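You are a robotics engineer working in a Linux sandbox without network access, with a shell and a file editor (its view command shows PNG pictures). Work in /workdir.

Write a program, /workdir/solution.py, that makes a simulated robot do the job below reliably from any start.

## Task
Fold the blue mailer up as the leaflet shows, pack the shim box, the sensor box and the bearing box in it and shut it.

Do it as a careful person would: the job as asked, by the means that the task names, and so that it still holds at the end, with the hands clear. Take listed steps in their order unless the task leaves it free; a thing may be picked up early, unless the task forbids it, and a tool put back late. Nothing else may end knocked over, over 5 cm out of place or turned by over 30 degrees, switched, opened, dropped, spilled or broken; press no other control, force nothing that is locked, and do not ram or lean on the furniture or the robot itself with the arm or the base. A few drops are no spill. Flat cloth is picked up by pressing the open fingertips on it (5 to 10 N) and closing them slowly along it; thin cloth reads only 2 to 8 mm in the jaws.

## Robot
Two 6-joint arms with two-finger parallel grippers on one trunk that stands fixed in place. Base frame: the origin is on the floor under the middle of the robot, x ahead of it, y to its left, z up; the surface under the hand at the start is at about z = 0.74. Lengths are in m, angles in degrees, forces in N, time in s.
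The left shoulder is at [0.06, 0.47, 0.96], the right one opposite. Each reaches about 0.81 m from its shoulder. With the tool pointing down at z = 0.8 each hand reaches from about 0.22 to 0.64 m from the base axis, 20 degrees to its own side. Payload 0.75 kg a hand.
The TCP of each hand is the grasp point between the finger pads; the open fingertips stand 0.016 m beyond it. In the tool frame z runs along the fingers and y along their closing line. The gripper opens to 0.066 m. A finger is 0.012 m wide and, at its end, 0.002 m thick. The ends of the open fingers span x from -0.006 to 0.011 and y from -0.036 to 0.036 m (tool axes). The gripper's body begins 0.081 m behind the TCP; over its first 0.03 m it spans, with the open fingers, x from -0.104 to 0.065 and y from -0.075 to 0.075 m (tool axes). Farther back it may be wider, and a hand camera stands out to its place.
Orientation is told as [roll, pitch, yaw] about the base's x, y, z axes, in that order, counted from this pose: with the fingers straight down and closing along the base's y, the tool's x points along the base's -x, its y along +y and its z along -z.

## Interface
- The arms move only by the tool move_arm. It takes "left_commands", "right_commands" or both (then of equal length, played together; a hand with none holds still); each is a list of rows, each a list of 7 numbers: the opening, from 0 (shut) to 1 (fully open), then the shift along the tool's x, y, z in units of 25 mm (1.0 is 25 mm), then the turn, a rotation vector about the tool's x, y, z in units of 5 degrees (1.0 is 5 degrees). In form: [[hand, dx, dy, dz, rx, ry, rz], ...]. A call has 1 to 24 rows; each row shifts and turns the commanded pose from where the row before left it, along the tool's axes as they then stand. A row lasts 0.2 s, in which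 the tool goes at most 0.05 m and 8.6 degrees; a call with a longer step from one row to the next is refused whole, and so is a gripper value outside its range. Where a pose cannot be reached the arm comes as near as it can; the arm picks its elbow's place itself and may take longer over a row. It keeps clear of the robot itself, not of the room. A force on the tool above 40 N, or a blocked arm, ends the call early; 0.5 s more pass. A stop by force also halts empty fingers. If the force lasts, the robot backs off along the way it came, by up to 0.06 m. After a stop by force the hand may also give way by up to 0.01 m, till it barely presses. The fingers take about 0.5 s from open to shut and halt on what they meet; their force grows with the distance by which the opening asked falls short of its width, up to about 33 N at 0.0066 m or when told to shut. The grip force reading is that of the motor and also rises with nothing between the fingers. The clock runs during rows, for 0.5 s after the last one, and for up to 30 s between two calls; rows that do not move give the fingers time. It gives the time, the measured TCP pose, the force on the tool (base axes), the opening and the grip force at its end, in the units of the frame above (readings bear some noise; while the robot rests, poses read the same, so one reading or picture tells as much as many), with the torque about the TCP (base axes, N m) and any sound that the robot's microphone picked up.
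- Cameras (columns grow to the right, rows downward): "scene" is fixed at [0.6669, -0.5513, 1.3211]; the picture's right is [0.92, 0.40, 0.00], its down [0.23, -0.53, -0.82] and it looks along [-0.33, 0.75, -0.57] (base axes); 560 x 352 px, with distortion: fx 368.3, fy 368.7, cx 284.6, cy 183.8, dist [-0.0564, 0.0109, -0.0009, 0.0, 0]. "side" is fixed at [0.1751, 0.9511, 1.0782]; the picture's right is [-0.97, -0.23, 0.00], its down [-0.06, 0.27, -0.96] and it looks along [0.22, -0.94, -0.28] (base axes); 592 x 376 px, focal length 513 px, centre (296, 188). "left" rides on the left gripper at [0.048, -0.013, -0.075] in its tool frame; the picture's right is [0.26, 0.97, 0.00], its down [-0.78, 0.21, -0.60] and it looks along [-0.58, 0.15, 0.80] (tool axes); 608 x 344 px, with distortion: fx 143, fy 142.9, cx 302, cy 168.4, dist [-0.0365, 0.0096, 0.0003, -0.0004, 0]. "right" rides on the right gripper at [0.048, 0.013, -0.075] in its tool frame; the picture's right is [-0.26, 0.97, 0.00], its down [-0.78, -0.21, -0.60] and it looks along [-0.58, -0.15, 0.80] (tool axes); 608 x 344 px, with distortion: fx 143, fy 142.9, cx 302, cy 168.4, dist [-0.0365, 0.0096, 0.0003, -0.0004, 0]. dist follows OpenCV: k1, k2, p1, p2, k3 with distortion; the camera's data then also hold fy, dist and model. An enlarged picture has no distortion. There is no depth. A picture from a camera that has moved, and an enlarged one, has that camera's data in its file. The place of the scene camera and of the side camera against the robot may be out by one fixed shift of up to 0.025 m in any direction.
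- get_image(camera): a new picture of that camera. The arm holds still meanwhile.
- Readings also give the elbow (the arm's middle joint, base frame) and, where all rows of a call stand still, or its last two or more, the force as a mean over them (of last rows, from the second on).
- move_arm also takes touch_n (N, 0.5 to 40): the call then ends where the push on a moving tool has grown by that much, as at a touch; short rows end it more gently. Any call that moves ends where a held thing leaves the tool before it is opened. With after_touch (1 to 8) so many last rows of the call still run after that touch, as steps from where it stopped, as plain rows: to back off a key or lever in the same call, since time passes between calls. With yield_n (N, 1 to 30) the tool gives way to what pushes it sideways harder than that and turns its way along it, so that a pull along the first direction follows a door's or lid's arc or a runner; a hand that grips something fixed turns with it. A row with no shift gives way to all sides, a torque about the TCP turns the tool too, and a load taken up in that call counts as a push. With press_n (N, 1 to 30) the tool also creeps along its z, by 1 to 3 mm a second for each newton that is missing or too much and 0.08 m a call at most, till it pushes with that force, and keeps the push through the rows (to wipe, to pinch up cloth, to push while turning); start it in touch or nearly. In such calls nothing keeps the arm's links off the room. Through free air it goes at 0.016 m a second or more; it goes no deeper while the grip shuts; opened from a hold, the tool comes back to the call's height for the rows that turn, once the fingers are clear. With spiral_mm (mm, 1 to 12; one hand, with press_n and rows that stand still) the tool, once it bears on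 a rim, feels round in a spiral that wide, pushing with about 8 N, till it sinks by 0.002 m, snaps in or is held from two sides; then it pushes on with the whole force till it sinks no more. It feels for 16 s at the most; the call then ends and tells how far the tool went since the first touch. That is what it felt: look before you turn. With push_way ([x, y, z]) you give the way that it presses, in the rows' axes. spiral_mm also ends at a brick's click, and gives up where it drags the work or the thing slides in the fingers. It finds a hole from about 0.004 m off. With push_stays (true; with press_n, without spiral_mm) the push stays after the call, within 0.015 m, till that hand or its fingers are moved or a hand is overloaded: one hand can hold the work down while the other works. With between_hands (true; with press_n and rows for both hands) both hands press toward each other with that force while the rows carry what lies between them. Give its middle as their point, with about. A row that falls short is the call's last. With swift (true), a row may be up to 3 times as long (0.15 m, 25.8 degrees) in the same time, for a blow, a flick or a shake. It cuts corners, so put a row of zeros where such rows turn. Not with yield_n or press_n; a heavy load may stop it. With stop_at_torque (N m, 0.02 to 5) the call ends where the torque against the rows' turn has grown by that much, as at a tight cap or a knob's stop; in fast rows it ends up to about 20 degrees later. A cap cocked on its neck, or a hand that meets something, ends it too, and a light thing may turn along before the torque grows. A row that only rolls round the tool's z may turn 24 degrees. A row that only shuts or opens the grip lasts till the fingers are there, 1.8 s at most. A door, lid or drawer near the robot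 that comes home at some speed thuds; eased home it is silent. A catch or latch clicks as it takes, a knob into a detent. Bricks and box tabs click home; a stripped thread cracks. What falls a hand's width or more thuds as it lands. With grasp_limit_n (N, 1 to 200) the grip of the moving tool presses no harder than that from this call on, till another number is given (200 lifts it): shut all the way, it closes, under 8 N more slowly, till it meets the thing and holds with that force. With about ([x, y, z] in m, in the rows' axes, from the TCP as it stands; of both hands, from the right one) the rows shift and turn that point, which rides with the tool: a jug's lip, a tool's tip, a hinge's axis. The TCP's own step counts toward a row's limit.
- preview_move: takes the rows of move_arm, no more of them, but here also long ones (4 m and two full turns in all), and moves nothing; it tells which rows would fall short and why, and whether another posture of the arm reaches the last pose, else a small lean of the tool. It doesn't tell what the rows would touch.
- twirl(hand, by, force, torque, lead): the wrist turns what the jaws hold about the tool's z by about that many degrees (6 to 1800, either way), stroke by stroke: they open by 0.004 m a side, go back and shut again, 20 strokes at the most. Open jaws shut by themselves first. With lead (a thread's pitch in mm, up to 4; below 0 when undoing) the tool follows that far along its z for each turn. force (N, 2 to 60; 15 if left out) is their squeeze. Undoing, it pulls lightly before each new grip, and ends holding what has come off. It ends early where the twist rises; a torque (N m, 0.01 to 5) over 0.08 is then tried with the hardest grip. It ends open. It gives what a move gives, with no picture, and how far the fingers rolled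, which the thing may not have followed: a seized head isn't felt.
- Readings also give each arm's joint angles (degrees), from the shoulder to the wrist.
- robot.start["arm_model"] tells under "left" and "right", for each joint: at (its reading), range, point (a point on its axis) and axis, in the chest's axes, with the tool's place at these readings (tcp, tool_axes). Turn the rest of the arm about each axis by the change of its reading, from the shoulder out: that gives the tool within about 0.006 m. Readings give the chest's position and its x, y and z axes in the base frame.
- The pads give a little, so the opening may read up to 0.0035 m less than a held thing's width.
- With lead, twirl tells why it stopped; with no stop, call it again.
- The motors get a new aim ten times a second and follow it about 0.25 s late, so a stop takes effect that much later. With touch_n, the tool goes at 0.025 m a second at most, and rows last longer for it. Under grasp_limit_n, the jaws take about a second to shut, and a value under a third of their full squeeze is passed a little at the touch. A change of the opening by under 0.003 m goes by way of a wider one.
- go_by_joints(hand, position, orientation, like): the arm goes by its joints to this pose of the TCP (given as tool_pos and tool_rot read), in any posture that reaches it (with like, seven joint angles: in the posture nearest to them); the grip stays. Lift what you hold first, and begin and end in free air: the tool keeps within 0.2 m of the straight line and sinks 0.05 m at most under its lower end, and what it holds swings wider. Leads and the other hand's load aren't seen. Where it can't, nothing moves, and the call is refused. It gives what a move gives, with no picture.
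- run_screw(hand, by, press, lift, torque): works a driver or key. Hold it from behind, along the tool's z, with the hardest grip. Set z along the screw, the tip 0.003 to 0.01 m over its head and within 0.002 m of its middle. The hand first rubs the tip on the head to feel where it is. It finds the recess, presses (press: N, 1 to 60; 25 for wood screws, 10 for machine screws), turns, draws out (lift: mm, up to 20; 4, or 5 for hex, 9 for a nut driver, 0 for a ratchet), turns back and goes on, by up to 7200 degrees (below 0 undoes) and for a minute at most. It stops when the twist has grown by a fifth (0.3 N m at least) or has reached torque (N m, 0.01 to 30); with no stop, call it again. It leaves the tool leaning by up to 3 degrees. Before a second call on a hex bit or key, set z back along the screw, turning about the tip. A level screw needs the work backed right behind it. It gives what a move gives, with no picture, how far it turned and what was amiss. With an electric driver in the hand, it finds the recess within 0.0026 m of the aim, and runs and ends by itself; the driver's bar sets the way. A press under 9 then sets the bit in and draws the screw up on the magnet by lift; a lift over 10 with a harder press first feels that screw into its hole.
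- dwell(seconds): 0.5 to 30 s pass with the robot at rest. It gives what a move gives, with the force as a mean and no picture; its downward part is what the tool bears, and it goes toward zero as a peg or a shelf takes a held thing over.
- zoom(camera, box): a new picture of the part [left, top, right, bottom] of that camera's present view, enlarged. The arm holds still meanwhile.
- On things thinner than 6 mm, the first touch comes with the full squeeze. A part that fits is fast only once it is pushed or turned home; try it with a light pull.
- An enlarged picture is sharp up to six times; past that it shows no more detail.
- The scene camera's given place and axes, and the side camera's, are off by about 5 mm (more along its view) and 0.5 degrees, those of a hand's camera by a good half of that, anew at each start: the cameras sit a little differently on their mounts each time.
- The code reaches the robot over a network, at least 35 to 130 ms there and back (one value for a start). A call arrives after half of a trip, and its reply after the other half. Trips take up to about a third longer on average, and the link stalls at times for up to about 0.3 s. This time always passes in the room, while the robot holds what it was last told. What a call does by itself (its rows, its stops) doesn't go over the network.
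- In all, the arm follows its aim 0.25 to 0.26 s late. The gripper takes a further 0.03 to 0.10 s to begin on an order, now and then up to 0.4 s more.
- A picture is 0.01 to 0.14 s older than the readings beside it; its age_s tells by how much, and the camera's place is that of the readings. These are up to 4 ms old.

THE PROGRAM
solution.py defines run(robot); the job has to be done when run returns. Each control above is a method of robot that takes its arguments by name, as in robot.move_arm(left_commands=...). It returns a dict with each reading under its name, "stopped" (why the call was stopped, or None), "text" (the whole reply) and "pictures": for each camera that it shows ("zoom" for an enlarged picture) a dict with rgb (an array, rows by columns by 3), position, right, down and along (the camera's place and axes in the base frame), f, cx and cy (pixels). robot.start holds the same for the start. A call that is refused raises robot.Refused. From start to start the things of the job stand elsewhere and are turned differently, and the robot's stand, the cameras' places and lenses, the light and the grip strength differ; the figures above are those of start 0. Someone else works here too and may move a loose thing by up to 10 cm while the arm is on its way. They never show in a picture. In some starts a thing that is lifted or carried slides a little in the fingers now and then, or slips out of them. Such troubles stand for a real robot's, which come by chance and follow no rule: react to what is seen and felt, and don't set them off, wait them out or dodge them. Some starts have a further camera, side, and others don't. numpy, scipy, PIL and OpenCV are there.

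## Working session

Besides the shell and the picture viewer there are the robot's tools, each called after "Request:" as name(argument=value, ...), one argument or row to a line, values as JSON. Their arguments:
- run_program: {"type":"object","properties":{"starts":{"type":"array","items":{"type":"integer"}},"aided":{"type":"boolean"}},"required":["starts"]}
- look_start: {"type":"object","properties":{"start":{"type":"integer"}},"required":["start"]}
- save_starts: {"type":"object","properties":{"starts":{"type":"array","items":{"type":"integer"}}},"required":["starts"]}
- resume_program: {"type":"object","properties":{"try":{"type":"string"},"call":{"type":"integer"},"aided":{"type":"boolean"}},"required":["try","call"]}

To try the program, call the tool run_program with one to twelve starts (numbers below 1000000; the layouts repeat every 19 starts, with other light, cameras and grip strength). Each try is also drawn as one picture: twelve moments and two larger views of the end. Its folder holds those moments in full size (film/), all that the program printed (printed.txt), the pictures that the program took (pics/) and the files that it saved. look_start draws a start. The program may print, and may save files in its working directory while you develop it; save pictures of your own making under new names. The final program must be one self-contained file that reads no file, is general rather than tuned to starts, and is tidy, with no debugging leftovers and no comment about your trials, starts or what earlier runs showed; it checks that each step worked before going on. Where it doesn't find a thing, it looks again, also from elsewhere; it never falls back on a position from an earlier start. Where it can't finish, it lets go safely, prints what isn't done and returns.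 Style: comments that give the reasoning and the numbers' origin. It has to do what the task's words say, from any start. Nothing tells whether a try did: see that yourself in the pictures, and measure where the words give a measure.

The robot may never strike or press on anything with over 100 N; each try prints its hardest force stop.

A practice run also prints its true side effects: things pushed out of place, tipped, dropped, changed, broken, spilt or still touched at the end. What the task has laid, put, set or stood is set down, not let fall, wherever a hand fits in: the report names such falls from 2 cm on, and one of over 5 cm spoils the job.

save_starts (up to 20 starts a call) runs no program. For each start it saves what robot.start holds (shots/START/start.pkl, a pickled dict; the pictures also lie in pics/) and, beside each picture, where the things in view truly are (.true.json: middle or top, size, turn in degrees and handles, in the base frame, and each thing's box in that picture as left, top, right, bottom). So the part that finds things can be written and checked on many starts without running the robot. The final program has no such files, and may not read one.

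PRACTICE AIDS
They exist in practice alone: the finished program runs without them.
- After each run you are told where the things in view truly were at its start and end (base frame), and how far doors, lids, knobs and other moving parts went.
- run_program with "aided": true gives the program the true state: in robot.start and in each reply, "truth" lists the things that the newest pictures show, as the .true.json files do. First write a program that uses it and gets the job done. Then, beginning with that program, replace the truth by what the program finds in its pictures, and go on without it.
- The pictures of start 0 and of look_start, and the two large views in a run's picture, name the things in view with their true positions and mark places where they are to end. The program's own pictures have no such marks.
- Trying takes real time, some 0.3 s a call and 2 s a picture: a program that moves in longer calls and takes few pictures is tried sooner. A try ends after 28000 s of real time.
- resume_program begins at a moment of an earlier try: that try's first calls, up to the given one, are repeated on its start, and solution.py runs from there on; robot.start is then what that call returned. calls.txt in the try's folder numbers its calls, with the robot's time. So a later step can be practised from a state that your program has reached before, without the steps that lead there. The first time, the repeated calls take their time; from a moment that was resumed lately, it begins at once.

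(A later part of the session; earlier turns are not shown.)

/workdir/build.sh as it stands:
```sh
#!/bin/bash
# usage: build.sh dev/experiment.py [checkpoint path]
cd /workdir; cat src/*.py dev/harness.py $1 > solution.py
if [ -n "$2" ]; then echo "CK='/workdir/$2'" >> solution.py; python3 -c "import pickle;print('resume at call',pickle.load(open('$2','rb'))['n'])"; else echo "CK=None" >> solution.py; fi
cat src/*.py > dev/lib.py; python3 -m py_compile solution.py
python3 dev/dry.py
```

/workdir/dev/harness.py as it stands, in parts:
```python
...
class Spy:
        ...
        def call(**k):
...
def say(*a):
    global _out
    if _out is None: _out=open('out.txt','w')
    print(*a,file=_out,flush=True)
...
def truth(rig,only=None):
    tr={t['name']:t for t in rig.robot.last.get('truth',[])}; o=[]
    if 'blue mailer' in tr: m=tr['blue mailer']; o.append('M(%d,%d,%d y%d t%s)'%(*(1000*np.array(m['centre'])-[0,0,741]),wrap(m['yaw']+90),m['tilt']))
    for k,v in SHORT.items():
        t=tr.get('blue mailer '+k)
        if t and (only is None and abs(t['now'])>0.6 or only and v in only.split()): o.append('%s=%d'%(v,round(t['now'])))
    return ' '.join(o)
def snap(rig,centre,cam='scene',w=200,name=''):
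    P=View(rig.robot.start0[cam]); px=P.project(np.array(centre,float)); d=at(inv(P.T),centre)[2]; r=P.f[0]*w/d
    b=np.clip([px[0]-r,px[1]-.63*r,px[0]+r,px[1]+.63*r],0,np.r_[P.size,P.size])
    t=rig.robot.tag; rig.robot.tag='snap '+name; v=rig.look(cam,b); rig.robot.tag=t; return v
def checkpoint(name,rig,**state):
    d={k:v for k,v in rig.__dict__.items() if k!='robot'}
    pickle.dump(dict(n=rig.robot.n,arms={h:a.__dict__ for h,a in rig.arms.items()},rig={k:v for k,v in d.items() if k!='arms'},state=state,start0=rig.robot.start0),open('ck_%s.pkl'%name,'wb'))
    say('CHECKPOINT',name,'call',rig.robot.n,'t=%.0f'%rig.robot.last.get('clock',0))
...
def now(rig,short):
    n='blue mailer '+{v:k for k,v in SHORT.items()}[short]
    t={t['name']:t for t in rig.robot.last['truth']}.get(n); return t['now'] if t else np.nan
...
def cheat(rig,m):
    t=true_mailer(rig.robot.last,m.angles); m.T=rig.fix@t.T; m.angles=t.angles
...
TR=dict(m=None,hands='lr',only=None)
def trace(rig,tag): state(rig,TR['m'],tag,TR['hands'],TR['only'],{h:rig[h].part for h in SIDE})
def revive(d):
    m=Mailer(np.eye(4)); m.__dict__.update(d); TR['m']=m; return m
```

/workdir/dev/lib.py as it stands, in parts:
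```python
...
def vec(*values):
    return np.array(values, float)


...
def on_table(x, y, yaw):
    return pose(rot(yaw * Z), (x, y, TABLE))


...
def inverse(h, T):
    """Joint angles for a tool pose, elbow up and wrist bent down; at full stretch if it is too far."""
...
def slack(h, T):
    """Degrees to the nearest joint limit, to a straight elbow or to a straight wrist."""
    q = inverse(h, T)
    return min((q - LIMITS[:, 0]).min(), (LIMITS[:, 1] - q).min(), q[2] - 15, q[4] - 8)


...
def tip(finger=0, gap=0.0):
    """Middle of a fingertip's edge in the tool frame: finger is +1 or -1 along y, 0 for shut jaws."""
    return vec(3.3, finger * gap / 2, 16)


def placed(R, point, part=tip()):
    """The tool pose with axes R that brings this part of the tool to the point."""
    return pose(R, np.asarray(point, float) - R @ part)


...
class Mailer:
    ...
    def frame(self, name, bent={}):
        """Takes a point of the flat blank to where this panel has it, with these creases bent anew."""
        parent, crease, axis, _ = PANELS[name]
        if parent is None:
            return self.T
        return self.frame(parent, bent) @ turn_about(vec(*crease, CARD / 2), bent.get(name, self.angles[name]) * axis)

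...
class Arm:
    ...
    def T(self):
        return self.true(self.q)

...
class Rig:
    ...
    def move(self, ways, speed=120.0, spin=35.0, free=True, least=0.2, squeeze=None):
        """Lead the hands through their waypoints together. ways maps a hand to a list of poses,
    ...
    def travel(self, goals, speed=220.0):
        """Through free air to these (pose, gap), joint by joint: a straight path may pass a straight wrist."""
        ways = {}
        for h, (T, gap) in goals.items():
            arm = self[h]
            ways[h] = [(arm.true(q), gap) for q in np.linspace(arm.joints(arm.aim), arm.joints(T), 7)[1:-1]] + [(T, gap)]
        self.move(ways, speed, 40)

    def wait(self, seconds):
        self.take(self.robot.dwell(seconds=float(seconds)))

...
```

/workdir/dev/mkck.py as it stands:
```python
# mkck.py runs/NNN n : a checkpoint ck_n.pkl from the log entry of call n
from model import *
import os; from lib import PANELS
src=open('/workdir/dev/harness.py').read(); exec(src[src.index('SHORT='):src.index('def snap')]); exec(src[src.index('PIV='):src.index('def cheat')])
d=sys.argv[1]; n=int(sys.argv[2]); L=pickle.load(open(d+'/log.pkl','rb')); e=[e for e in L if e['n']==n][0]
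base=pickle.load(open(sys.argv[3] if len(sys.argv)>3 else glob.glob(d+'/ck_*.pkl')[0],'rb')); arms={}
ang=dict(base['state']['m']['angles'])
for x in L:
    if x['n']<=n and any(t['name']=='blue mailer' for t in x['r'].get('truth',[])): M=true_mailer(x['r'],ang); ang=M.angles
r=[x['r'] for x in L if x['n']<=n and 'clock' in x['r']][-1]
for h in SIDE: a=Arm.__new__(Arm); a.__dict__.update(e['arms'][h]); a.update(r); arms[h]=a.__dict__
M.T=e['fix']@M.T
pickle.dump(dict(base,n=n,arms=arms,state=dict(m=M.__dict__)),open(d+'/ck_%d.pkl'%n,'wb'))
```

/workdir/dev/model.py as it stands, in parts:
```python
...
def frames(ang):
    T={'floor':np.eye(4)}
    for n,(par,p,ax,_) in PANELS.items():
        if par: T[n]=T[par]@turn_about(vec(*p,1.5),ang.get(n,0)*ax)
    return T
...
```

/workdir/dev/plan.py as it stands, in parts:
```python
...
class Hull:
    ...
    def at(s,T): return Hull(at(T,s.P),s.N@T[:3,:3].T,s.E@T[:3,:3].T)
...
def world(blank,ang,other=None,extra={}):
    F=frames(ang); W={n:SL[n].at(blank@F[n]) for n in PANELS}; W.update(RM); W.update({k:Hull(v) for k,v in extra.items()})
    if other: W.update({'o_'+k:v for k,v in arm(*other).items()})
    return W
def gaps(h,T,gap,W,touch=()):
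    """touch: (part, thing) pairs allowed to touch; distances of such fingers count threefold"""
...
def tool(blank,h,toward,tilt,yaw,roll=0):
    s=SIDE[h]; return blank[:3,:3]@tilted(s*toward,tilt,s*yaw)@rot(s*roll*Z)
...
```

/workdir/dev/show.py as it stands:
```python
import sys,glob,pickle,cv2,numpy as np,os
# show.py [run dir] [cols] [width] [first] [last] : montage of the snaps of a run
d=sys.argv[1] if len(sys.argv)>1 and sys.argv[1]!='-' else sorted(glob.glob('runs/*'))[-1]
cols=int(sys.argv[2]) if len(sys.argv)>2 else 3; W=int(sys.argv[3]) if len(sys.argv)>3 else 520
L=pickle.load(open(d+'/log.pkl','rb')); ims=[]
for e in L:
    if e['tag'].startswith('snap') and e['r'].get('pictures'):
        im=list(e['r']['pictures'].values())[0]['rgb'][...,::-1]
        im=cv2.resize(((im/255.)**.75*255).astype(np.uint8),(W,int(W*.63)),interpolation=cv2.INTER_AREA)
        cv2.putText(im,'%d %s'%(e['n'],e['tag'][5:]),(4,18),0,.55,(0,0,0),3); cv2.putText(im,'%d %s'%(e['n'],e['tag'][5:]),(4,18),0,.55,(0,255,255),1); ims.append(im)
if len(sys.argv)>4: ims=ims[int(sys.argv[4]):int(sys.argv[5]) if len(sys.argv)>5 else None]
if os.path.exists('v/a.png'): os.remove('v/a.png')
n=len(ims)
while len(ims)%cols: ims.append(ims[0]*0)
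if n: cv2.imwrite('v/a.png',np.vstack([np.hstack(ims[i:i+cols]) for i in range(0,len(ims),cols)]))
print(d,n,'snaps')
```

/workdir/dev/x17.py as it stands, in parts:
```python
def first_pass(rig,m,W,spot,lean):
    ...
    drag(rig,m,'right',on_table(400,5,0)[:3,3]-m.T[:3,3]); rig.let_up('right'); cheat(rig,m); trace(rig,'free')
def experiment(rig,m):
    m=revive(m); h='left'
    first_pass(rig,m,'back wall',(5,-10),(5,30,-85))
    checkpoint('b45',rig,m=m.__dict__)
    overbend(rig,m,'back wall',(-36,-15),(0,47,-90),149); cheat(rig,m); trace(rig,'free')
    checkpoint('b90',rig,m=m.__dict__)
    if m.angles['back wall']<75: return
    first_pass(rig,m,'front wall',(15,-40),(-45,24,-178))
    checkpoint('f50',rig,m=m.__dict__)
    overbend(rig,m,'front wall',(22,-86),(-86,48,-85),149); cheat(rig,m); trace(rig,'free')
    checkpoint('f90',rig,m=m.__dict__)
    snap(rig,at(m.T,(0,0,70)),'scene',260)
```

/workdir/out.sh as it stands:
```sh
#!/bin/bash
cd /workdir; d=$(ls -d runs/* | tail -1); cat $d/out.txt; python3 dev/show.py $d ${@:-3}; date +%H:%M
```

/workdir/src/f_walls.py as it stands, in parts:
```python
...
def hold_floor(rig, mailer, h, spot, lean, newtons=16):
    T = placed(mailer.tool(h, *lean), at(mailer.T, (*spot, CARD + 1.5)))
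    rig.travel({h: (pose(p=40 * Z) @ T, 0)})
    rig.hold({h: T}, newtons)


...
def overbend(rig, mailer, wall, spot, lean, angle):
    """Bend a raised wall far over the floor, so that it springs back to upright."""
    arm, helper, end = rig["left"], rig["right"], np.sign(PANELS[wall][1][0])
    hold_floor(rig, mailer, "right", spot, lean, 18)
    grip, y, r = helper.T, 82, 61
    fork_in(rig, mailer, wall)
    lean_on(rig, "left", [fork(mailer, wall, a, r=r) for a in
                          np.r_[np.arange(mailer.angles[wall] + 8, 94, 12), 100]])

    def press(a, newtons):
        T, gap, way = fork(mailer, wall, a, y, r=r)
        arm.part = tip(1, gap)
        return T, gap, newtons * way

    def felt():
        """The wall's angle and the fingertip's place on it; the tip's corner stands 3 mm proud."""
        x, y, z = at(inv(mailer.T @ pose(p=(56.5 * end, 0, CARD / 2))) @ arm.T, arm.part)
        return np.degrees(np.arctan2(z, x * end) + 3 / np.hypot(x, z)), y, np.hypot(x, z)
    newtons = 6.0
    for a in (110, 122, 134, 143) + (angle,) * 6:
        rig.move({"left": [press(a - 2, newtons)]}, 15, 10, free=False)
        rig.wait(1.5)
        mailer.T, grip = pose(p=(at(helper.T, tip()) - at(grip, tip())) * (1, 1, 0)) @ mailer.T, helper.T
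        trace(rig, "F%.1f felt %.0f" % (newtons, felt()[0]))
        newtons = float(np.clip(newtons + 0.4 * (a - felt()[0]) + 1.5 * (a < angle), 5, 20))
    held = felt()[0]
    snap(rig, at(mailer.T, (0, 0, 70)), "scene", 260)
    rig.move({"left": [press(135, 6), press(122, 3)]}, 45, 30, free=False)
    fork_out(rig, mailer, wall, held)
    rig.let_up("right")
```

```bash
cd /workdir && ./out.sh 2
```

```text
lean F0.6 t133 l[99 82 44] e[-1 0 2] r[-39 -16 3] e[2 1 0] M(402,7,0 y5 t0) B=47 Lbe=12
lean F1.1 t134 l[89 82 52] e[-1 0 2] r[-39 -16 3] e[2 1 0] M(402,7,0 y5 t0) B=58 Lbe=12
lean F1.6 t135 l[78 82 58] e[-2 0 1] r[-39 -16 3] e[2 1 0] M(402,7,0 y5 t0) B=70 Lbe=12
lean F1.7 t136 l[64 82 61] e[-1 0 1] r[-39 -16 3] e[3 1 0] M(402,7,0 y5 t0) B=83 Lbe=12
lean F2.0 t138 l[50 82 62] e[-2 0 0] r[-39 -16 3] e[3 1 0] M(402,7,0 y5 t0) B=97 Lbe=12
F6.0 felt 108 t141 l[41 82 60] e[0 -1 0] r[-39 -16 3] e[3 1 0] M(401,8,1 y6 t0) B=106 Lbe=11 Lout=-1 Ltop=1
F8.2 felt 129 t144 l[22 81 51] e[8 -1 4] r[-39 -17 3] e[4 1 0] M(400,8,0 y6 t0) B=128 Lbe=1 Ltop=1 Rfe=1
F6.7 felt 134 t148 l[18 82 48] e[0 -1 0] r[-39 -17 3] e[4 1 0] M(400,8,0 y6 t0) B=133 lid=-4 Ltop=1 Rfe=1
F8.4 felt 136 t152 l[17 81 45] e[-5 -1 -4] r[-39 -17 3] e[4 1 0] M(400,8,0 y6 t0) B=135 lid=-7 Lbe=-1 Ltop=1 Rfe=1
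F12.5 felt 139 t155 l[15 81 43] e[-6 -1 -7] r[-39 -17 3] e[4 1 0] M(400,8,0 y6 t0) B=138 lid=-13 Lbe=-6 Ltop=1 Rfe=1
F16.4 felt 141 t158 l[14 81 42] e[-5 -1 -6] r[-39 -17 3] e[4 1 0] M(399,8,0 y6 t0) B=140 lid=-15 Lbe=-10 Ltop=1 Rfe=1
F19.6 felt 144 t161 l[12 81 40] e[-3 -1 -4] r[-39 -17 3] e[4 1 0] M(399,8,0 y6 t0) B=142 lid=-21 Lbe=-16 Ltop=1 Rfe=1
F20.0 felt 145 t164 l[11 81 39] e[-3 -1 -3] r[-39 -17 3] e[4 1 0] M(399,9,0 y6 t0) B=143 lid=-22 Lbe=-18 Ltop=1 Rfe=1
F20.0 felt 145 t166 l[11 81 39] e[-2 -1 -3] r[-39 -17 3] e[4 1 0] M(399,9,0 y6 t0) B=144 lid=-23 Lbe=-20 Ltop=1 Rfe=1
F20.0 felt 146 t169 l[11 81 38] e[-2 -1 -2] r[-39 -16 2] e[5 1 1] M(399,9,0 y7 t0) B=145 lid=-24 Lbe=-22 Ltop=1 Rfe=1
free t177 l[48 173 134] e[-3 1 3] r[-40 -18 28] e[1 1 -1] M(399,9,0 y7 t0) B=82 Lbe=-6 Ltop=1 Rfe=1 Rbe=-9
CHECKPOINT b90 call 113 t=177
runs/044_start1 2 snaps
10:13
```

```bash
cd /workdir/dev && cat > p5.py <<'E'
from plan import *
blank=on_table(400,5,0)
TH=[(a,b) for a in('tip+1','tip-1') for b in ('floor','table','Rout')]
base=dict(B=84,lid=-10,Lbe=-6,Rbe=-6)
Ws=[world(blank,dict(base,F=t)) for t in (90,110,125,137,147)]
for p in ((36,-20),(36,-45),(32,-70),(28,-86)):
  for x0 in ((-45,24,-178),(-45,24,0),(-80,40,-85),(-80,40,-170),(-80,35,10)):
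    x0=vec(*x0); T=lambda x:placed(tool(blank,'right',*x),at(blank,(*p,4.5)))
    def cost(x): return sum(max(0,10-d)**2 for W in Ws for d,_,_ in gaps('right',T(x),0,W,TH))+max(0,15-slack('right',T(x)))**2+.005*((x-x0)**2).sum()
    o=minimize(cost,x0,method='Nelder-Mead',options=dict(initial_simplex=np.vstack([x0,x0+10*np.eye(3)]),xatol=1,fatol=.5,maxfev=90)); x=o.x
    G=sorted(g for W in Ws for g in gaps('right',T(x),0,W,TH)); seen={}
    for d,a,b in G: seen.setdefault(a+'/'+b,d)
    print(p,np.round(x).astype(int),'cost %.0f slack %.0f'%(o.fun,slack('right',T(x))),' '.join('%s:%.0f'%kv for kv in list(seen.items())[:4]))
E
time python3 p5.py
```

```text
(36, -20) [   1   17 -180] cost 2247 slack 14 f+1/F:-8 f-1/F:-8 camera/lid:-1 rail/F:15
(36, -20) [  0  23 -90] cost 1254 slack 15 rail/F:-7 f+1/F:-6 rail/lid:4 camera/F:10
(36, -20) [  0  23 -90] cost 1224 slack 15 rail/F:-7 f+1/F:-6 rail/lid:3 camera/F:11
(36, -20) [ -91   48 -176] cost 6858 slack 14 camera/Rbe:-13 bracket/Rfe:-8 camera/B:-6 f+1/F:-6
(36, -20) [-73  49  20] cost 6208 slack 15 rail/Rfe:-17 f-1/F:-10 bracket/Rwing:-10 camera/F:-8
(36, -45) [  14   16 -153] cost 1993 slack 16 f+1/F:-13 f-1/F:-3 camera/lid:5 rail/F:5
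(36, -45) [ 0 28  0] cost 3360 slack 21 camera/F:-16 f-1/F:-9 f+1/F:-9 bracket/lid:-3
(36, -45) [-78  52 -69] cost 5732 slack 24 rail/Rfe:-13 f+1/Rfe:-10 camera/Rfe:-9 rail/Rbe:-8
(36, -45) [ -56   24 -144] cost 2412 slack 19 f+1/F:-12 rail/Rfe:-6 rail/F:3 camera/Rwing:3
(36, -45) [-70  46  22] cost 3032 slack 13 f-1/Rfe:-11 f-1/F:-9 rail/Rfe:-6 camera/F:-5
(32, -70) [ -45   16 -145] cost 2110 slack 26 f+1/F:-12 f+1/Rfe:1 f-1/F:1 rail/lid:3
(32, -70) [-27  30   9] cost 5065 slack 13 camera/F:-16 f-1/Rfe:-13 f-1/F:-11 f+1/F:-9
(32, -70) [-83  50 -76] cost 552 slack 25 f+1/Rfe:-1 rail/Rfe:-0 f-1/Rbe:5 rail/Rwing:7
(32, -70) [ -90   36 -184] cost 985 slack 8 f+1/Rfe:-1 f-1/F:1 camera/Rbe:1 f-1/Rfe:2
(32, -70) [-75  45  10] cost 825 slack 18 camera/Rfe:-5 f-1/Rfe:-4 f+1/F:3 f+1/Rfe:3
(28, -86) [ -96   38 -186] cost 252 slack 14 f-1/Rfe:2 f+1/Rfe:3 camera/Rbe:6 f-1/F:8
(28, -86) [-14  27   8] cost 4607 slack 22 camera/F:-16 f-1/Rfe:-12 f+1/F:-11 bracket/Rwing:-2
(28, -86) [-90  49 -88] cost 13 slack 25 f+1/Rfe:7 f-1/Rbe:10 rail/Rwing:10 camera/Rin:10
(28, -86) [ -96   39 -186] cost 240 slack 15 f-1/Rfe:2 f+1/Rfe:3 camera/Rbe:6 f-1/F:8
(28, -86) [-80  45   3] cost 207 slack 22 f+1/Rfe:2 f-1/Rfe:3 camera/Rfe:4 f+1/Rbe:8
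real	0m15.676s
user	0m15.780s
sys	0m0.040s
```

View /workdir/v/a.png

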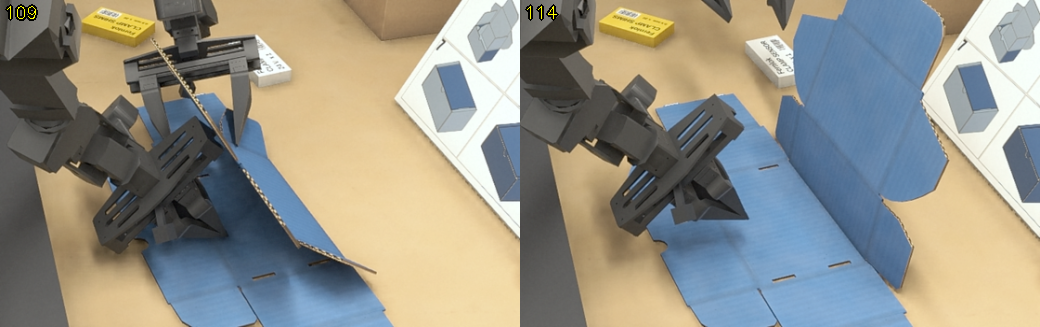

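```bash
cd /workdir && python3 - <<'E'
s=open('src/f_walls.py').read()
s=s.replace("for a in (110, 122, 134, 143) + (angle,) * 6:","for a in (110, 122, 134, 143) + (angle,) * 5:").replace("0.4 * (a - felt()[0]) + 1.5 * (a < angle), 5, 20)","0.5 * (a - felt()[0]) + 2.5 * (a < angle), 5, 22)")
s=s.replace('hold_floor(rig, mailer, "right", spot, lean, 18)\n    grip, y, r = helper.T, 82, 61','hold_floor(rig, mailer, "right", spot, lean, 22)\n    grip, y, r = helper.T, 82, 62')
open('src/f_walls.py','w').write(s)
s=open('dev/x17.py').read()
s=s[:s.index('def experiment')]+'''def experiment(rig,m):
    m=revive(m); h='left'
    rig.travel({'right':(placed(m.tool('right',-45,24,-178),at(m.T,(-20,-150,140))),0)})
    first_pass(rig,m,'front wall',(15,-40),(-45,24,-178))
    checkpoint('f50',rig,m=m.__dict__)
    rig.travel({'right':(placed(m.tool('right',-90,30,-130),at(m.T,(10,-130,90))),0)})
    overbend(rig,m,'front wall',(28,-81),(-90,49,-88),149); cheat(rig,m); trace(rig,'free')
    checkpoint('f90',rig,m=m.__dict__)
    snap(rig,at(m.T,(0,0,70)),'scene',260)
'''
open('dev/x17.py','w').write(s)
E
./build.sh dev/x17.py runs/044_start1/ck_b90.pkl
```

```text
resume at call 113
dry: 97 s 
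```

Request:
resume_program(
  try="044_start1",
  call=113,
  aided=true,
)

```text
start 1: the program ran to its end; ended at 296 s after 68 calls; force stops 0; side effects: none; picture: runs/045_start1/film.png
truly, at the start (base frame, m): blue mailer middle [0.298, -0.024, 0.741], turned -61.0 degrees; shim box middle [0.337, 0.45, 0.748], turned 135.0 degrees; blue mailer inside top [0.301, -0.022, 0.743], turned -61.0 degrees; sensor box middle [0.496, 0.313, 0.748], turned 99.0 degrees; bearing box middle [0.226, -0.379, 0.748], turned 143.0 degrees; blue mailer left lid wing middle [0.407, 0.16, 0.741], turned to 0.0 degrees (shut 90.0, open 0.0); blue mailer left back ear middle [0.323, 0.121, 0.741], turned to 0.0 degrees (shut 90.0, open 0.0); blue mailer right outer wall middle [0.36, -0.138, 0.741], turned to -0.0 degrees (shut 90.0, open 0.0); blue mailer right wall top middle [0.379, -0.173, 0.741], turned to 0.0 degrees (shut 90.0, open 0.0); blue mailer right front ear middle [0.272, -0.169, 0.741], turned to -0.0 degrees (shut 90.0, open 0.0); blue mailer right back ear middle [0.433, -0.081, 0.741], turned to 0.0 degrees (shut 90.0, open 0.0); blue mailer left inner wall middle [0.198, 0.16, 0.741], turned to 0.0 degrees (shut 90.0, open 0.0); blue mailer right inner wall middle [0.398, -0.207, 0.741], turned to 0.0 degrees (shut 90.0, open 0.0); blue mailer front wall middle [0.216, -0.068, 0.741], turned to -0.0 degrees (shut 90.0, open 0.0); blue mailer left wall top middle [0.216, 0.125, 0.741], turned to 0.0 degrees (shut 90.0, open 0.0); blue mailer back wall middle [0.379, 0.021, 0.741], turned to -0.0 degrees (shut 90.0, open 0.0)
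truly, at the end (base frame, m): blue mailer middle [0.424, 0.003, 0.741], turned -89.0 degrees; shim box middle [0.337, 0.45, 0.748], turned 135.0 degrees; blue mailer inside top [0.428, 0.003, 0.743], turned -89.0 degrees; sensor box middle [0.496, 0.313, 0.748], turned 99.0 degrees; bearing box middle [0.226, -0.379, 0.748], turned 143.0 degrees; blue mailer right back ear middle [0.499, -0.11, 0.773], turned to -8.6 degrees (shut 90.0, open 0.0); blue mailer right outer wall middle [0.427, -0.127, 0.742], turned to 0.0 degrees (shut 90.0, open 0.0); blue mailer right front ear middle [0.364, -0.113, 0.776], turned to -9.6 degrees (shut 90.0, open 0.0); blue mailer right wall top middle [0.428, -0.167, 0.742], turned to 0.1 degrees (shut 90.0, open 0.0); blue mailer back wall middle [0.493, 0.004, 0.776], turned to 70.1 degrees (shut 90.0, open 0.0); blue mailer right lid wing middle [0.534, -0.104, 0.858], turned to 0.2 degrees (shut 90.0, open 0.0); blue mailer front wall middle [0.365, 0.002, 0.778], turned to 86.1 degrees (shut 90.0, open 0.0); blue mailer right inner wall middle [0.429, -0.206, 0.742], turned to -0.1 degrees (shut 90.0, open 0.0); blue mailer left front ear middle [0.359, 0.116, 0.776], turned to -8.6 degrees (shut 90.0, open 0.0); blue mailer left wall top middle [0.42, 0.173, 0.742], turned to 0.8 degrees (shut 90.0, open 0.0); blue mailer left inner wall middle [0.419, 0.212, 0.743], turned to -0.0 degrees (shut 90.0, open 0.0)
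truly, parts that move: blue mailer left lid wing turns from 90 (shut) to 0 (open) degrees: 0 at the start, 0 to 0.3 on the way, 0.3 at the end; blue mailer left back ear turns from 90 (shut) to 0 (open) degrees: 0 at the start, -21.8 to 12.5 on the way, -6.1 at the end; blue mailer right outer wall turns from 90 (shut) to 0 (open) degrees: -0 at the start, -0 to 0.9 on the way, 0 at the end; blue mailer right wall top turns from 90 (shut) to 0 (open) degrees: 0 at the start, 0 to 0.2 on the way, 0.1 at the end; blue mailer right front ear turns from 90 (shut) to 0 (open) degrees: -0 at the start, -22.4 to 1 on the way, -9.6 at the end; blue mailer right back ear turns from 90 (shut) to 0 (open) degrees: 0 at the start, -8.7 to 0.1 on the way, -8.6 at the end; blue mailer left inner wall turns from 90 (shut) to 0 (open) degrees: 0 at the start, 0 to 0 on the way, -0 at the end; blue mailer right inner wall turns from 90 (shut) to 0 (open) degrees: 0 at the start, -0.1 to 0 on the way, -0.1 at the end
```

```bash
cd /workdir && ./out.sh 2
```

```text
lifted 1 t203 l[-92 119 27] e[0 0 1] r[-20 -149 142] e[-1 1 -2] M(400,7,0 y6 t0) Lfe=8 Lbe=-6 Ltop=1 Rbe=-9
in t216 l[-108 90 3] e[-1 -2 0] r[16 -42 4] e[0 0 0] M(401,8,0 y7 t0) F=4 B=81 lid=-10 Lfe=24 Ltop=1 Rfe=1 Rbe=-9
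lean F1.6 t218 l[-107 89 8] e[-3 -4 4] r[15 -42 4] e[1 1 0] M(400,7,1 y8 t0) F=10 B=81 lid=-10 Lfe=22 Ltop=1 Rfe=1 Rbe=-9
lean F2.8 t219 l[-106 88 19] e[-2 -4 5] r[15 -42 5] e[0 1 -1] M(400,7,2 y8 t2) F=17 B=81 lid=-10 Lfe=18 Ltop=1 Rfe=1 Rbe=-9
lean F3.7 t221 l[-99 89 30] e[-2 -3 7] r[15 -41 6] e[-2 2 -1] M(402,6,2 y8 t2) F=31 B=80 lid=-10 Lfe=14 Ltop=1 Rfe=1 Rbe=-9
lean F3.2 t222 l[-90 88 42] e[-6 -3 4] r[15 -41 6] e[-3 3 -2] M(404,5,3 y7 t2) F=47 B=80 Lfe=11 Lbe=-6 Ltop=1 Rfe=1 Rbe=-9
lean F2.7 t224 l[-82 88 48] e[-5 -3 4] r[15 -42 6] e[-4 4 -2] M(405,5,3 y7 t2) F=59 B=80 Lfe=11 Lbe=-6 Ltop=1 Rfe=1 Rbe=-9
lean F2.2 t225 l[-79 84 53] e[-4 -2 4] r[14 -41 6] e[-4 4 -1] M(408,5,2 y4 t2) F=67 B=79 Lfe=11 Lbe=-6 Ltop=1 Rfe=1 Rbe=-9
lean F1.7 t226 l[-76 83 56] e[-3 -2 2] r[14 -41 6] e[-4 4 -1] M(409,5,2 y4 t2) F=71 B=79 Lfe=10 Lbe=-6 Ltop=1 Rfe=1 Rbe=-9
up t234 l[-76 81 57] e[-5 -1 1] r[15 -41 5] e[-5 4 0] M(409,5,1 y3 t1) F=73 B=79 Lfe=10 Lbe=-6 Ltop=1 Rfe=1 Rbe=-9
free t242 l[-100 173 133] e[-2 0 0] r[16 -42 29] e[-1 0 0] M(412,-1,0 y3 t0) F=40 B=77 lid=-9 Lfe=10 Ltop=1 Rfe=1 Rbe=-9
CHECKPOINT f50 call 145 t=242
lean F0.4 t256 l[-99 83 45] e[1 0 2] r[29 -81 7] e[2 3 1] M(412,-2,1 y3 t0) F=48 B=70 Lfe=10 Ltop=1 Rfe=1 Rbe=-9 Rwing=-2
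lean F0.9 t257 l[-90 82 53] e[2 1 2] r[29 -81 7] e[2 3 1] M(412,-2,1 y3 t0) F=58 B=70 Lfe=10 Ltop=1 Rfe=1 Rbe=-9 Rwing=-2
lean F1.5 t258 l[-81 82 57] e[3 0 3] r[29 -81 7] e[2 3 1] M(413,-1,1 y3 t0) F=68 B=70 Lfe=10 Ltop=1 Rfe=1 Rbe=-9 Rwing=-2
lean F1.7 t259 l[-69 79 62] e[1 0 1] r[29 -82 7] e[2 3 1] M(415,0,1 y2 t0) F=80 B=70 Lfe=10 Lbe=-6 Ltop=1 Rfe=1 Rbe=-9 Rout=1
lean F2.0 t261 l[-54 77 62] e[2 2 1] r[29 -82 7] e[2 3 1] M(415,0,0 y1 t0) F=94 B=70 Lfe=10 Lbe=-6 Ltop=1 Rfe=1 Rbe=-9 Rout=1
F6.0 felt 111 t264 l[-44 78 59] e[-1 1 2] r[29 -81 7] e[2 3 1] M(416,0,1 y1 t0) F=106 B=70 Lfe=10 Lbe=-6 Lout=-1 Ltop=1 Rfe=1 Rbe=-9 Rout=1
F8.0 felt 125 t267 l[-35 80 49] e[0 -1 7] r[29 -81 7] e[1 3 1] M(417,1,0 y0 t0) F=119 B=70 Lfe=2 Lbe=-6 Ltop=1 Rbe=-9 Rout=1
F9.3 felt 138 t271 l[-28 81 39] e[3 -2 9] r[29 -82 7] e[1 3 1] M(417,1,0 y0 t0) F=133 B=70 Lbe=-6 Ltop=1 Rbe=-9
F9.8 felt 145 t274 l[-26 79 33] e[7 0 8] r[29 -82 7] e[1 3 1] M(418,1,0 y0 t0) F=140 B=70 Lfe=-10 Lbe=-6 Ltop=1 Rfe=-10 Rbe=-9
F11.3 felt 150 t278 l[-26 78 29] e[10 1 7] r[29 -81 7] e[1 3 1] M(419,1,0 y-1 t0) F=144 B=70 Lfe=-20 Lbe=-6 Ltop=1 Rfe=-20 Rbe=-9
F11.0 felt 150 t281 l[-25 78 29] e[9 1 7] r[29 -82 7] e[1 3 1] M(419,1,0 y-1 t0) F=145 B=70 Lfe=-22 Lbe=-6 Ltop=1 Rfe=-22 Rbe=-9
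F10.5 felt 150 t284 l[-25 77 29] e[9 1 7] r[29 -82 7] e[1 3 1] M(419,1,0 y-1 t0) F=145 B=70 Lfe=-22 Lbe=-6 Ltop=1 Rfe=-22 Rbe=-9
F9.8 felt 150 t287 l[-26 77 29] e[9 1 7] r[29 -82 7] e[1 4 1] M(419,1,0 y-1 t0) F=145 B=70 Lfe=-22 Lbe=-6 Ltop=1 Rfe=-22 Rbe=-9
F9.2 felt 150 t290 l[-26 77 29] e[9 1 7] r[28 -82 7] e[1 3 1] M(419,1,0 y-1 t0) F=145 B=70 Lfe=-22 Lbe=-6 Ltop=1 Rfe=-22 Rbe=-9
free t296 l[-48 168 135] e[-3 1 0] r[19 -85 30] e[1 0 2] M(424,3,0 y1 t0) F=86 B=70 Lfe=-9 Ltop=1 Rfe=-10 Rbe=-9
CHECKPOINT f90 call 180 t=296
runs/045_start1 2 snaps
10:19
```

```bash
cd /workdir && python3 - <<'E'
import pickle
L=pickle.load(open('runs/045_start1/log.pkl','rb')); o=[]
for e in L:
    tr={t['name']:t for t in e['r'].get('truth',[])}
    if 'clock' in e['r']:
        b=tr.get('blue mailer back wall'); l=tr.get('blue mailer lid')
        o.append('%d t%.0f %s B%s/%s'%(e['n'],e['r']['clock'],''.join(k[0] for k in e['k'] if 'comm' in k),b and b['now'],l and l['now']))
print(' | '.join(o))
E
```

```text
114 t180 r BNone/None | 115 t185 l BNone/None | 116 t186 l BNone/None | 117 t187 l BNone/None | 118 t188 l BNone/None | 119 t189 l BNone/None | 120 t190 l BNone/None | 121 t192 l BNone/None | 122 t196 l BNone/None | 123 t202  BNone/None | 124 t203 l BNone/None | 125 t206 l BNone/None | 126 t207 l BNone/None | 127 t208 l BNone/None | 128 t208 l BNone/None | 129 t210 r B81.2/-9.5 | 130 t211 r B81.2/-9.5 | 131 t212 r B80.8/-9.5 | 132 t214 r B80.7/-9.5 | 133 t216 l B80.7/-9.5 | 134 t218 l B80.6/-9.5 | 135 t219 l B80.6/-9.5 | 136 t221 l B80.3/-9.5 | 137 t222 l B80.2/None | 138 t224 l B80.1/None | 139 t225 l B79.4/None | 140 t226 l B79.0/None | 141 t234  B79.0/None | 142 t237 l B78.9/-9.4 | 143 t239 l B78.9/-9.4 | 144 t240 r B77.3/-9.4 | 145 t242 r B77.3/-9.4 | 146 t244 r B77.3/-9.4 |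 147 t246 r B70.5/-9.4 | 148 t248 r B69.7/-9.3 | 149 t249 r B69.7/-9.3 | 150 t250 r B69.7/-9.3 | 151 t252 l B69.7/None | 152 t254 l B69.7/None | 153 t256 l B69.7/None | 154 t257 l B69.7/None | 155 t258 l B69.7/None | 156 t259 l B69.8/None | 157 t261 l B69.8/None | 158 t262 l B69.8/None | 159 t264  B69.8/None | 160 t265 l B69.8/None | 161 t267  B69.8/None | 162 t269 l B69.8/None | 163 t271  B69.8/None | 164 t272 l B69.8/None | 165 t274  B69.8/None | 166 t276 l B69.8/None | 167 t278  B69.8/None | 168 t279 l B69.8/None | 169 t281  B69.8/None | 170 t282 l B69.8/None | 171 t284  B69.8/None | 172 t285 l B69.8/None | 173 t287  B69.8/None | 174 t288 l B69.8/None | 175 t290  B69.8/None | 177 t291 l B69.8/None | 178 t293 l B69.8/None | 179 t295 l B69.8/None | 180 t296 r B70.1/None
```

View /workdir/v/a.png

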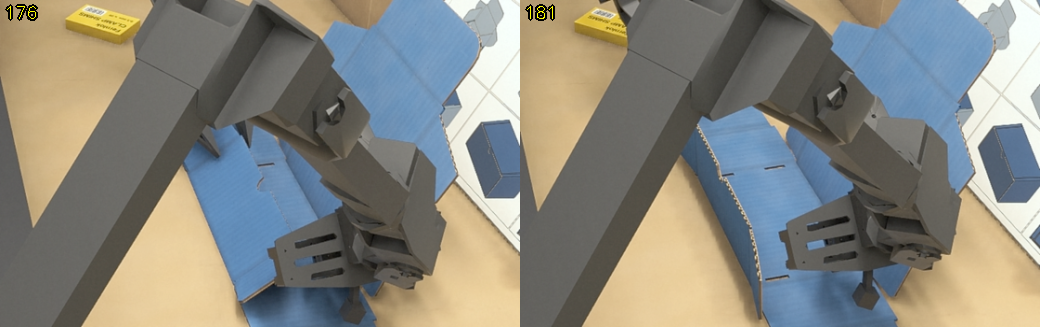

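```bash
cd /workdir && cat > dev/x18.py <<'E'
def experiment(rig,m):
    m=revive(m); h='left'; W='front wall'; TR['only']='F B'; TR['hands']=''
    hold_floor(rig,m,'right',(24,-79),(-90,49,-88),20); cheat(rig,m)
    R=m.tool(h,-60,10,-90)
    def to(a,off,dz=0): return placed(R,at(m.frame(W,{W:a}),(-56.5-62,35,1.5+off))+dz*Z)
    rig.travel({h:(to(86,20,60),0)}); rig.move({h:[to(86,20)]})
    for a,t in ((82,0),(82,8),(75,0),(75,8),(60,0),(60,8),(40,0),(40,8)):
        rig.move({h:[to(a,6)]},60,free=False)
        if t: rig.wait(t)
        a0=now(rig,'F'); rig.move({h:[to(86,20)]},120); a1=now(rig,'F'); rig.wait(3); say('out %d for %d s: at %.1f then %.1f %.1f'%(a,t,a0,a1,now(rig,'F')),truth(rig,'B')); cheat(rig,m)
    f=m.angles[W]
    rig.move({h:[to(86,20,50),to(f-5,-20,50),to(f-5,-20)]})
    for a,t in ((80,0),(90,0),(90,8),(105,0),(105,8)):
        rig.move({h:[to(a,-6)]},60,free=False)
        if t: rig.wait(t)
        a0=now(rig,'F'); rig.move({h:[to(f-5,-20)]},120); a1=now(rig,'F'); rig.wait(3); say('in %d for %d s: at %.1f then %.1f %.1f'%(a,t,a0,a1,now(rig,'F')),truth(rig,'B')); cheat(rig,m)
E
./build.sh dev/x18.py runs/045_start1/ck_f90.pkl
```

```text
resume at call 180
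dry: 127 s 
```

Request:
resume_program(
  try="045_start1",
  call=180,
  aided=true,
)

```text
start 1: the program ran to its end; ended at 439 s after 52 calls; force stops 0; side effects: spares box is still touched; picture: runs/046_start1/film.png
truly, at the start (base frame, m): blue mailer middle [0.298, -0.024, 0.741], turned -61.0 degrees; shim box middle [0.337, 0.45, 0.748], turned 135.0 degrees; blue mailer inside top [0.301, -0.022, 0.743], turned -61.0 degrees; sensor box middle [0.496, 0.313, 0.748], turned 99.0 degrees; bearing box middle [0.226, -0.379, 0.748], turned 143.0 degrees; blue mailer left lid wing middle [0.407, 0.16, 0.741], turned to 0.0 degrees (shut 90.0, open 0.0); blue mailer left back ear middle [0.323, 0.121, 0.741], turned to 0.0 degrees (shut 90.0, open 0.0); blue mailer right outer wall middle [0.36, -0.138, 0.741], turned to -0.0 degrees (shut 90.0, open 0.0); blue mailer right wall top middle [0.379, -0.173, 0.741], turned to 0.0 degrees (shut 90.0, open 0.0); blue mailer right front ear middle [0.272, -0.169, 0.741], turned to -0.0 degrees (shut 90.0, open 0.0); blue mailer right back ear middle [0.433, -0.081, 0.741], turned to 0.0 degrees (shut 90.0, open 0.0); blue mailer left inner wall middle [0.198, 0.16, 0.741], turned to 0.0 degrees (shut 90.0, open 0.0); blue mailer right inner wall middle [0.398, -0.207, 0.741], turned to 0.0 degrees (shut 90.0, open 0.0); blue mailer front wall middle [0.216, -0.068, 0.741], turned to -0.0 degrees (shut 90.0, open 0.0); blue mailer left wall top middle [0.216, 0.125, 0.741], turned to 0.0 degrees (shut 90.0, open 0.0); blue mailer back wall middle [0.379, 0.021, 0.741], turned to -0.0 degrees (shut 90.0, open 0.0)
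truly, at the end (base frame, m): blue mailer middle [0.424, 0.003, 0.741], turned -89.0 degrees; shim box middle [0.337, 0.45, 0.748], turned 135.0 degrees; blue mailer inside top [0.428, 0.003, 0.743], turned -89.0 degrees; sensor box middle [0.496, 0.313, 0.748], turned 99.0 degrees; bearing box middle [0.226, -0.379, 0.748], turned 143.0 degrees; blue mailer right outer wall middle [0.428, -0.127, 0.742], turned to 0.1 degrees (shut 90.0, open 0.0); blue mailer right back ear middle [0.499, -0.11, 0.773], turned to -8.4 degrees (shut 90.0, open 0.0); blue mailer front wall middle [0.363, 0.001, 0.777], turned to 83.2 degrees (shut 90.0, open 0.0); blue mailer right wall top middle [0.429, -0.167, 0.742], turned to 0.1 degrees (shut 90.0, open 0.0); blue mailer right front ear middle [0.363, -0.114, 0.776], turned to -7.1 degrees (shut 90.0, open 0.0); blue mailer left front ear middle [0.358, 0.116, 0.776], turned to -6.0 degrees (shut 90.0, open 0.0); blue mailer back wall middle [0.493, 0.004, 0.776], turned to 70.1 degrees (shut 90.0, open 0.0); blue mailer right inner wall middle [0.43, -0.206, 0.742], turned to -0.1 degrees (shut 90.0, open 0.0); blue mailer right lid wing middle [0.535, -0.104, 0.857], turned to -1.0 degrees (shut 90.0, open 0.0); blue mailer left outer wall middle [0.421, 0.133, 0.742], turned to 0.1 degrees (shut 90.0, open 0.0); blue mailer lid middle [0.532, 0.005, 0.858], turned to -9.5 degrees (shut 90.0, open 0.0)
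truly, parts that move: blue mailer left lid wing turns from 90 (shut) to 0 (open) degrees: 0 at the start, 0 to 0.3 on the way, 0.2 at the end; blue mailer left back ear turns from 90 (shut) to 0 (open) degrees: 0 at the start, -6.2 to 0 on the way, -6 at the end; blue mailer right outer wall turns from 90 (shut) to 0 (open) degrees: -0 at the start, -0 to 0.9 on the way, 0.1 at the end; blue mailer right wall top turns from 90 (shut) to 0 (open) degrees: 0 at the start, 0 to 0.2 on the way, 0.1 at the end; blue mailer right front ear turns from 90 (shut) to 0 (open) degrees: -0 at the start, -22.4 to 1 on the way, -7.1 at the end; blue mailer right back ear turns from 90 (shut) to 0 (open) degrees: 0 at the start, -8.7 to 0 on the way, -8.4 at the end; blue mailer left inner wall turns from 90 (shut) to 0 (open) degrees: 0 at the start, 0 to 0 on the way, -0 at the end; blue mailer right inner wall turns from 90 (shut) to 0 (open) degrees: 0 at the start, -0.1 to 0 on the way, -0.1 at the end
```

```bash
cd /workdir && ./out.sh 2
```

```text
out 82 for 0 s: at 78.9 then 78.9 78.9 M(424,3,0 y1 t0) B=70
out 82 for 8 s: at 78.8 then 78.8 78.8 M(424,3,0 y1 t0) B=70
out 75 for 0 s: at 75.0 then 75.0 75.0 M(424,3,0 y1 t0) B=70
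out 75 for 8 s: at 74.8 then 74.8 74.8 M(424,3,0 y1 t0) B=70
out 60 for 0 s: at 62.5 then 69.0 69.0 M(424,3,0 y1 t0) B=70
out 60 for 8 s: at 63.1 then 69.0 69.0 M(424,3,0 y1 t0) B=70
out 40 for 0 s: at 45.5 then 68.5 68.5 M(424,3,0 y1 t0) B=70
out 40 for 8 s: at 45.1 then 66.0 66.0 M(424,3,0 y2 t0) B=70
in 80 for 0 s: at 81.9 then 82.1 82.1 M(424,3,0 y2 t0) B=70
in 90 for 0 s: at 89.9 then 83.2 83.2 M(424,3,0 y2 t0) B=70
in 90 for 8 s: at 91.4 then 83.3 83.2 M(424,3,0 y1 t0) B=70
in 105 for 0 s: at 101.4 then 83.2 83.2 M(424,3,0 y1 t0) B=70
in 105 for 8 s: at 102.0 then 83.2 83.2 M(424,3,0 y1 t0) B=70
runs/046_start1 0 snaps
10:35
```

```bash
cd /workdir
cd dev && cat > p6.py <<'E'
from plan import *
blank=on_table(410,0,0)
base=dict(F=86,B=85,lid=-9,Lbe=-6,Rbe=-8,Lfe=-8,Rfe=-8)
TH=[(a,b) for a in('tip+1','tip-1') for b in ('floor','table')]
def opt(h,Tf,cases,x0,want=12):
    x0=vec(*x0)
    def G(x): return sorted((d,a+'/'+b,i) for i,(W,k,gap,touch) in enumerate(cases) for d,a,b in gaps(h,Tf(x,k),gap,W,touch))
    def cost(x): return sum(max(0,want-d)**2 for d,_,_ in G(x))+sum(max(0,15-slack(h,Tf(x,c[1])))**2 for c in cases)+.005*((x-x0)**2).sum()
    o=minimize(cost,x0,method='Nelder-Mead',options=dict(initial_simplex=np.vstack([x0,x0+10*np.eye(len(x0))]),xatol=1,fatol=.5,maxfev=120)); x=o.x; seen={}
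    for d,w,i in G(x): seen.setdefault(w,(d,i))
    print(np.round(x).astype(int),'cost %.0f slack %.0f'%(o.fun,min(slack(h,Tf(x,c[1])) for c in cases)),'q',np.round(inverse(h,Tf(x,cases[-1][1]))).astype(int),' '.join('%s:%.0f@%d'%(k,*v) for k,v in list(seen.items())[:5] if v[0]<14)); return x
if __name__=='__main__':
  print('holder')
  Ws=[world(blank,dict(base,F=f,B=b,Rfe=e,Rbe=e)) for f,b,e in ((92,92,95),(80,83,-8))]
  for p in ((0,-10),(10,-10),(-10,-10)):
    for x0 in ((-45,24,-178),(-70,22,-20),(-30,15,-90),(-80,25,-120)):
        print(p,end=' '); opt('right',lambda x,k:placed(tool(blank,'right',*x),at(blank,(*p,4.5))),[(W,0,0,TH) for W in Ws],x0,18)
  for wall,ear,end in (('B','Lbe',1),('F','Lfe',-1)):
    for roll in (90,-90):
      f=-1*end*int(np.sign(roll))  # inner finger
      cases=[]; r=42
      for al,gap in ((-8,66),(30,66),(60,66),(90,66),(120,66),(145,32),(168,14)):
        ang=dict(base,**{ear:al,wall:88}); W=world(blank,ang); Fr=blank@frames(ang)[ear]
        touch=[('tip%+d'%f,ear),('tip%+d'%-f,wall),('tip%+d'%-f,ear)]+([('f%+d'%f,ear)] if al<70 else [])+([('f%+d'%k,b) for k in(1,-1) for b in (ear,wall)]+[('tip%+d'%f,wall)] if al>140 else [])
        cases.append((W,(at(Fr,(end*(56.5+r),90+(36 if al>50 else 46),0 if al>50 else -8)),gap),gap,touch))
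      print(ear,roll,end=' '); opt('left',lambda x,k:placed(tool(blank,'left',x[0],x[1],x[0]+90,x[2]),k[0],tip(f,k[1])),cases,(-90,62,roll))
E
time python3 p6.py
```

```text
holder
(0, -10) [  -4    9 -180] cost 373 slack 14 q [  56   56   58   -8   61 -121] camera/lid:6@0 f+1/F:8@0 f-1/F:8@0
(0, -10) [  0  13 -90] cost 602 slack 15 q [ 57  55  60 -13  58 -27] rail/lid:0@0 f+1/F:6@0 rail/F:11@1 camera/F:12@0
(0, -10) [  0  13 -90] cost 557 slack 15 q [ 57  55  59 -13  59 -27] rail/lid:0@0 f+1/F:6@0 rail/F:11@1 camera/F:12@0
(0, -10) [ -18    6 -155] cost 383 slack 14 q [ 54  56  57  -4  62 -99] f+1/F:3@0 camera/lid:7@0
(10, -10) [   0   14 -180] cost 279 slack 15 q [  56   55   60  -14   58 -117] camera/lid:5@0 f+1/F:12@0 f-1/F:12@0 rail/F:13@0
(10, -10) [  0  17 -90] cost 790 slack 15 q [ 57  55  61 -18  56 -24] rail/lid:-1@0 rail/F:4@1 f+1/F:9@0
(10, -10) [  0  17 -90] cost 746 slack 15 q [ 57  55  61 -18  56 -24] rail/lid:-1@0 rail/F:5@1 f+1/F:9@0
(10, -10) [   6   14 -177] cost 325 slack 14 q [  57   56   58  -14   60 -114] camera/lid:5@0 f+1/F:11@0 f-1/F:13@0 rail/F:13@0
(-10, -10) [ -43    2 -180] cost 571 slack 13 q [  54   57   56   -1   65 -126] camera/lid:4@0 f+1/F:4@0 f-1/F:5@0
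(-10, -10) [  0   9 -90] cost 593 slack 14 q [ 57  56  58  -9  61 -29] f+1/F:3@0 rail/lid:3@0 camera/F:9@0
(-10, -10) [-19   9 -91] cost 593 slack 16 q [ 56  54  62  -6  58 -33] rail/lid:0@0 f+1/F:4@0 camera/F:11@0 camera/Rfe:13@0
(-10, -10) [  0   9 -90] cost 582 slack 14 q [ 57  56  59  -9  61 -29] f+1/F:2@0 rail/lid:3@0 camera/F:9@0
Lbe 90 [-83  71  88] cost 865 slack 18 q [  29   50   96  110   54 -144] f+1/Lwing:-4@6 rail/Lwing:1@6 bracket/Lwing:1@6 f+1/lid:2@6 camera/Lin:9@1
Lbe -90 [ -30   49 -120] cost 385 slack 10 q [  52   38  104 -118   18  -16] f+1/Lbe:-3@3 bracket/Lfe:5@6 rail/Lfe:8@4 f+1/F:8@3 f+1/Lfe:9@3
Lfe 90 [-91  60  87] cost 0 slack 15 q [  38   38  113  107   46 -145] 
Lfe -90 [-88  54 -87] cost 0 slack 31 q [ 40  36 114 105  39  35] bracket/Lin:12@5 bracket/table:12@0
real	0m5.984s
user	0m5.882s
sys	0m0.111s
```

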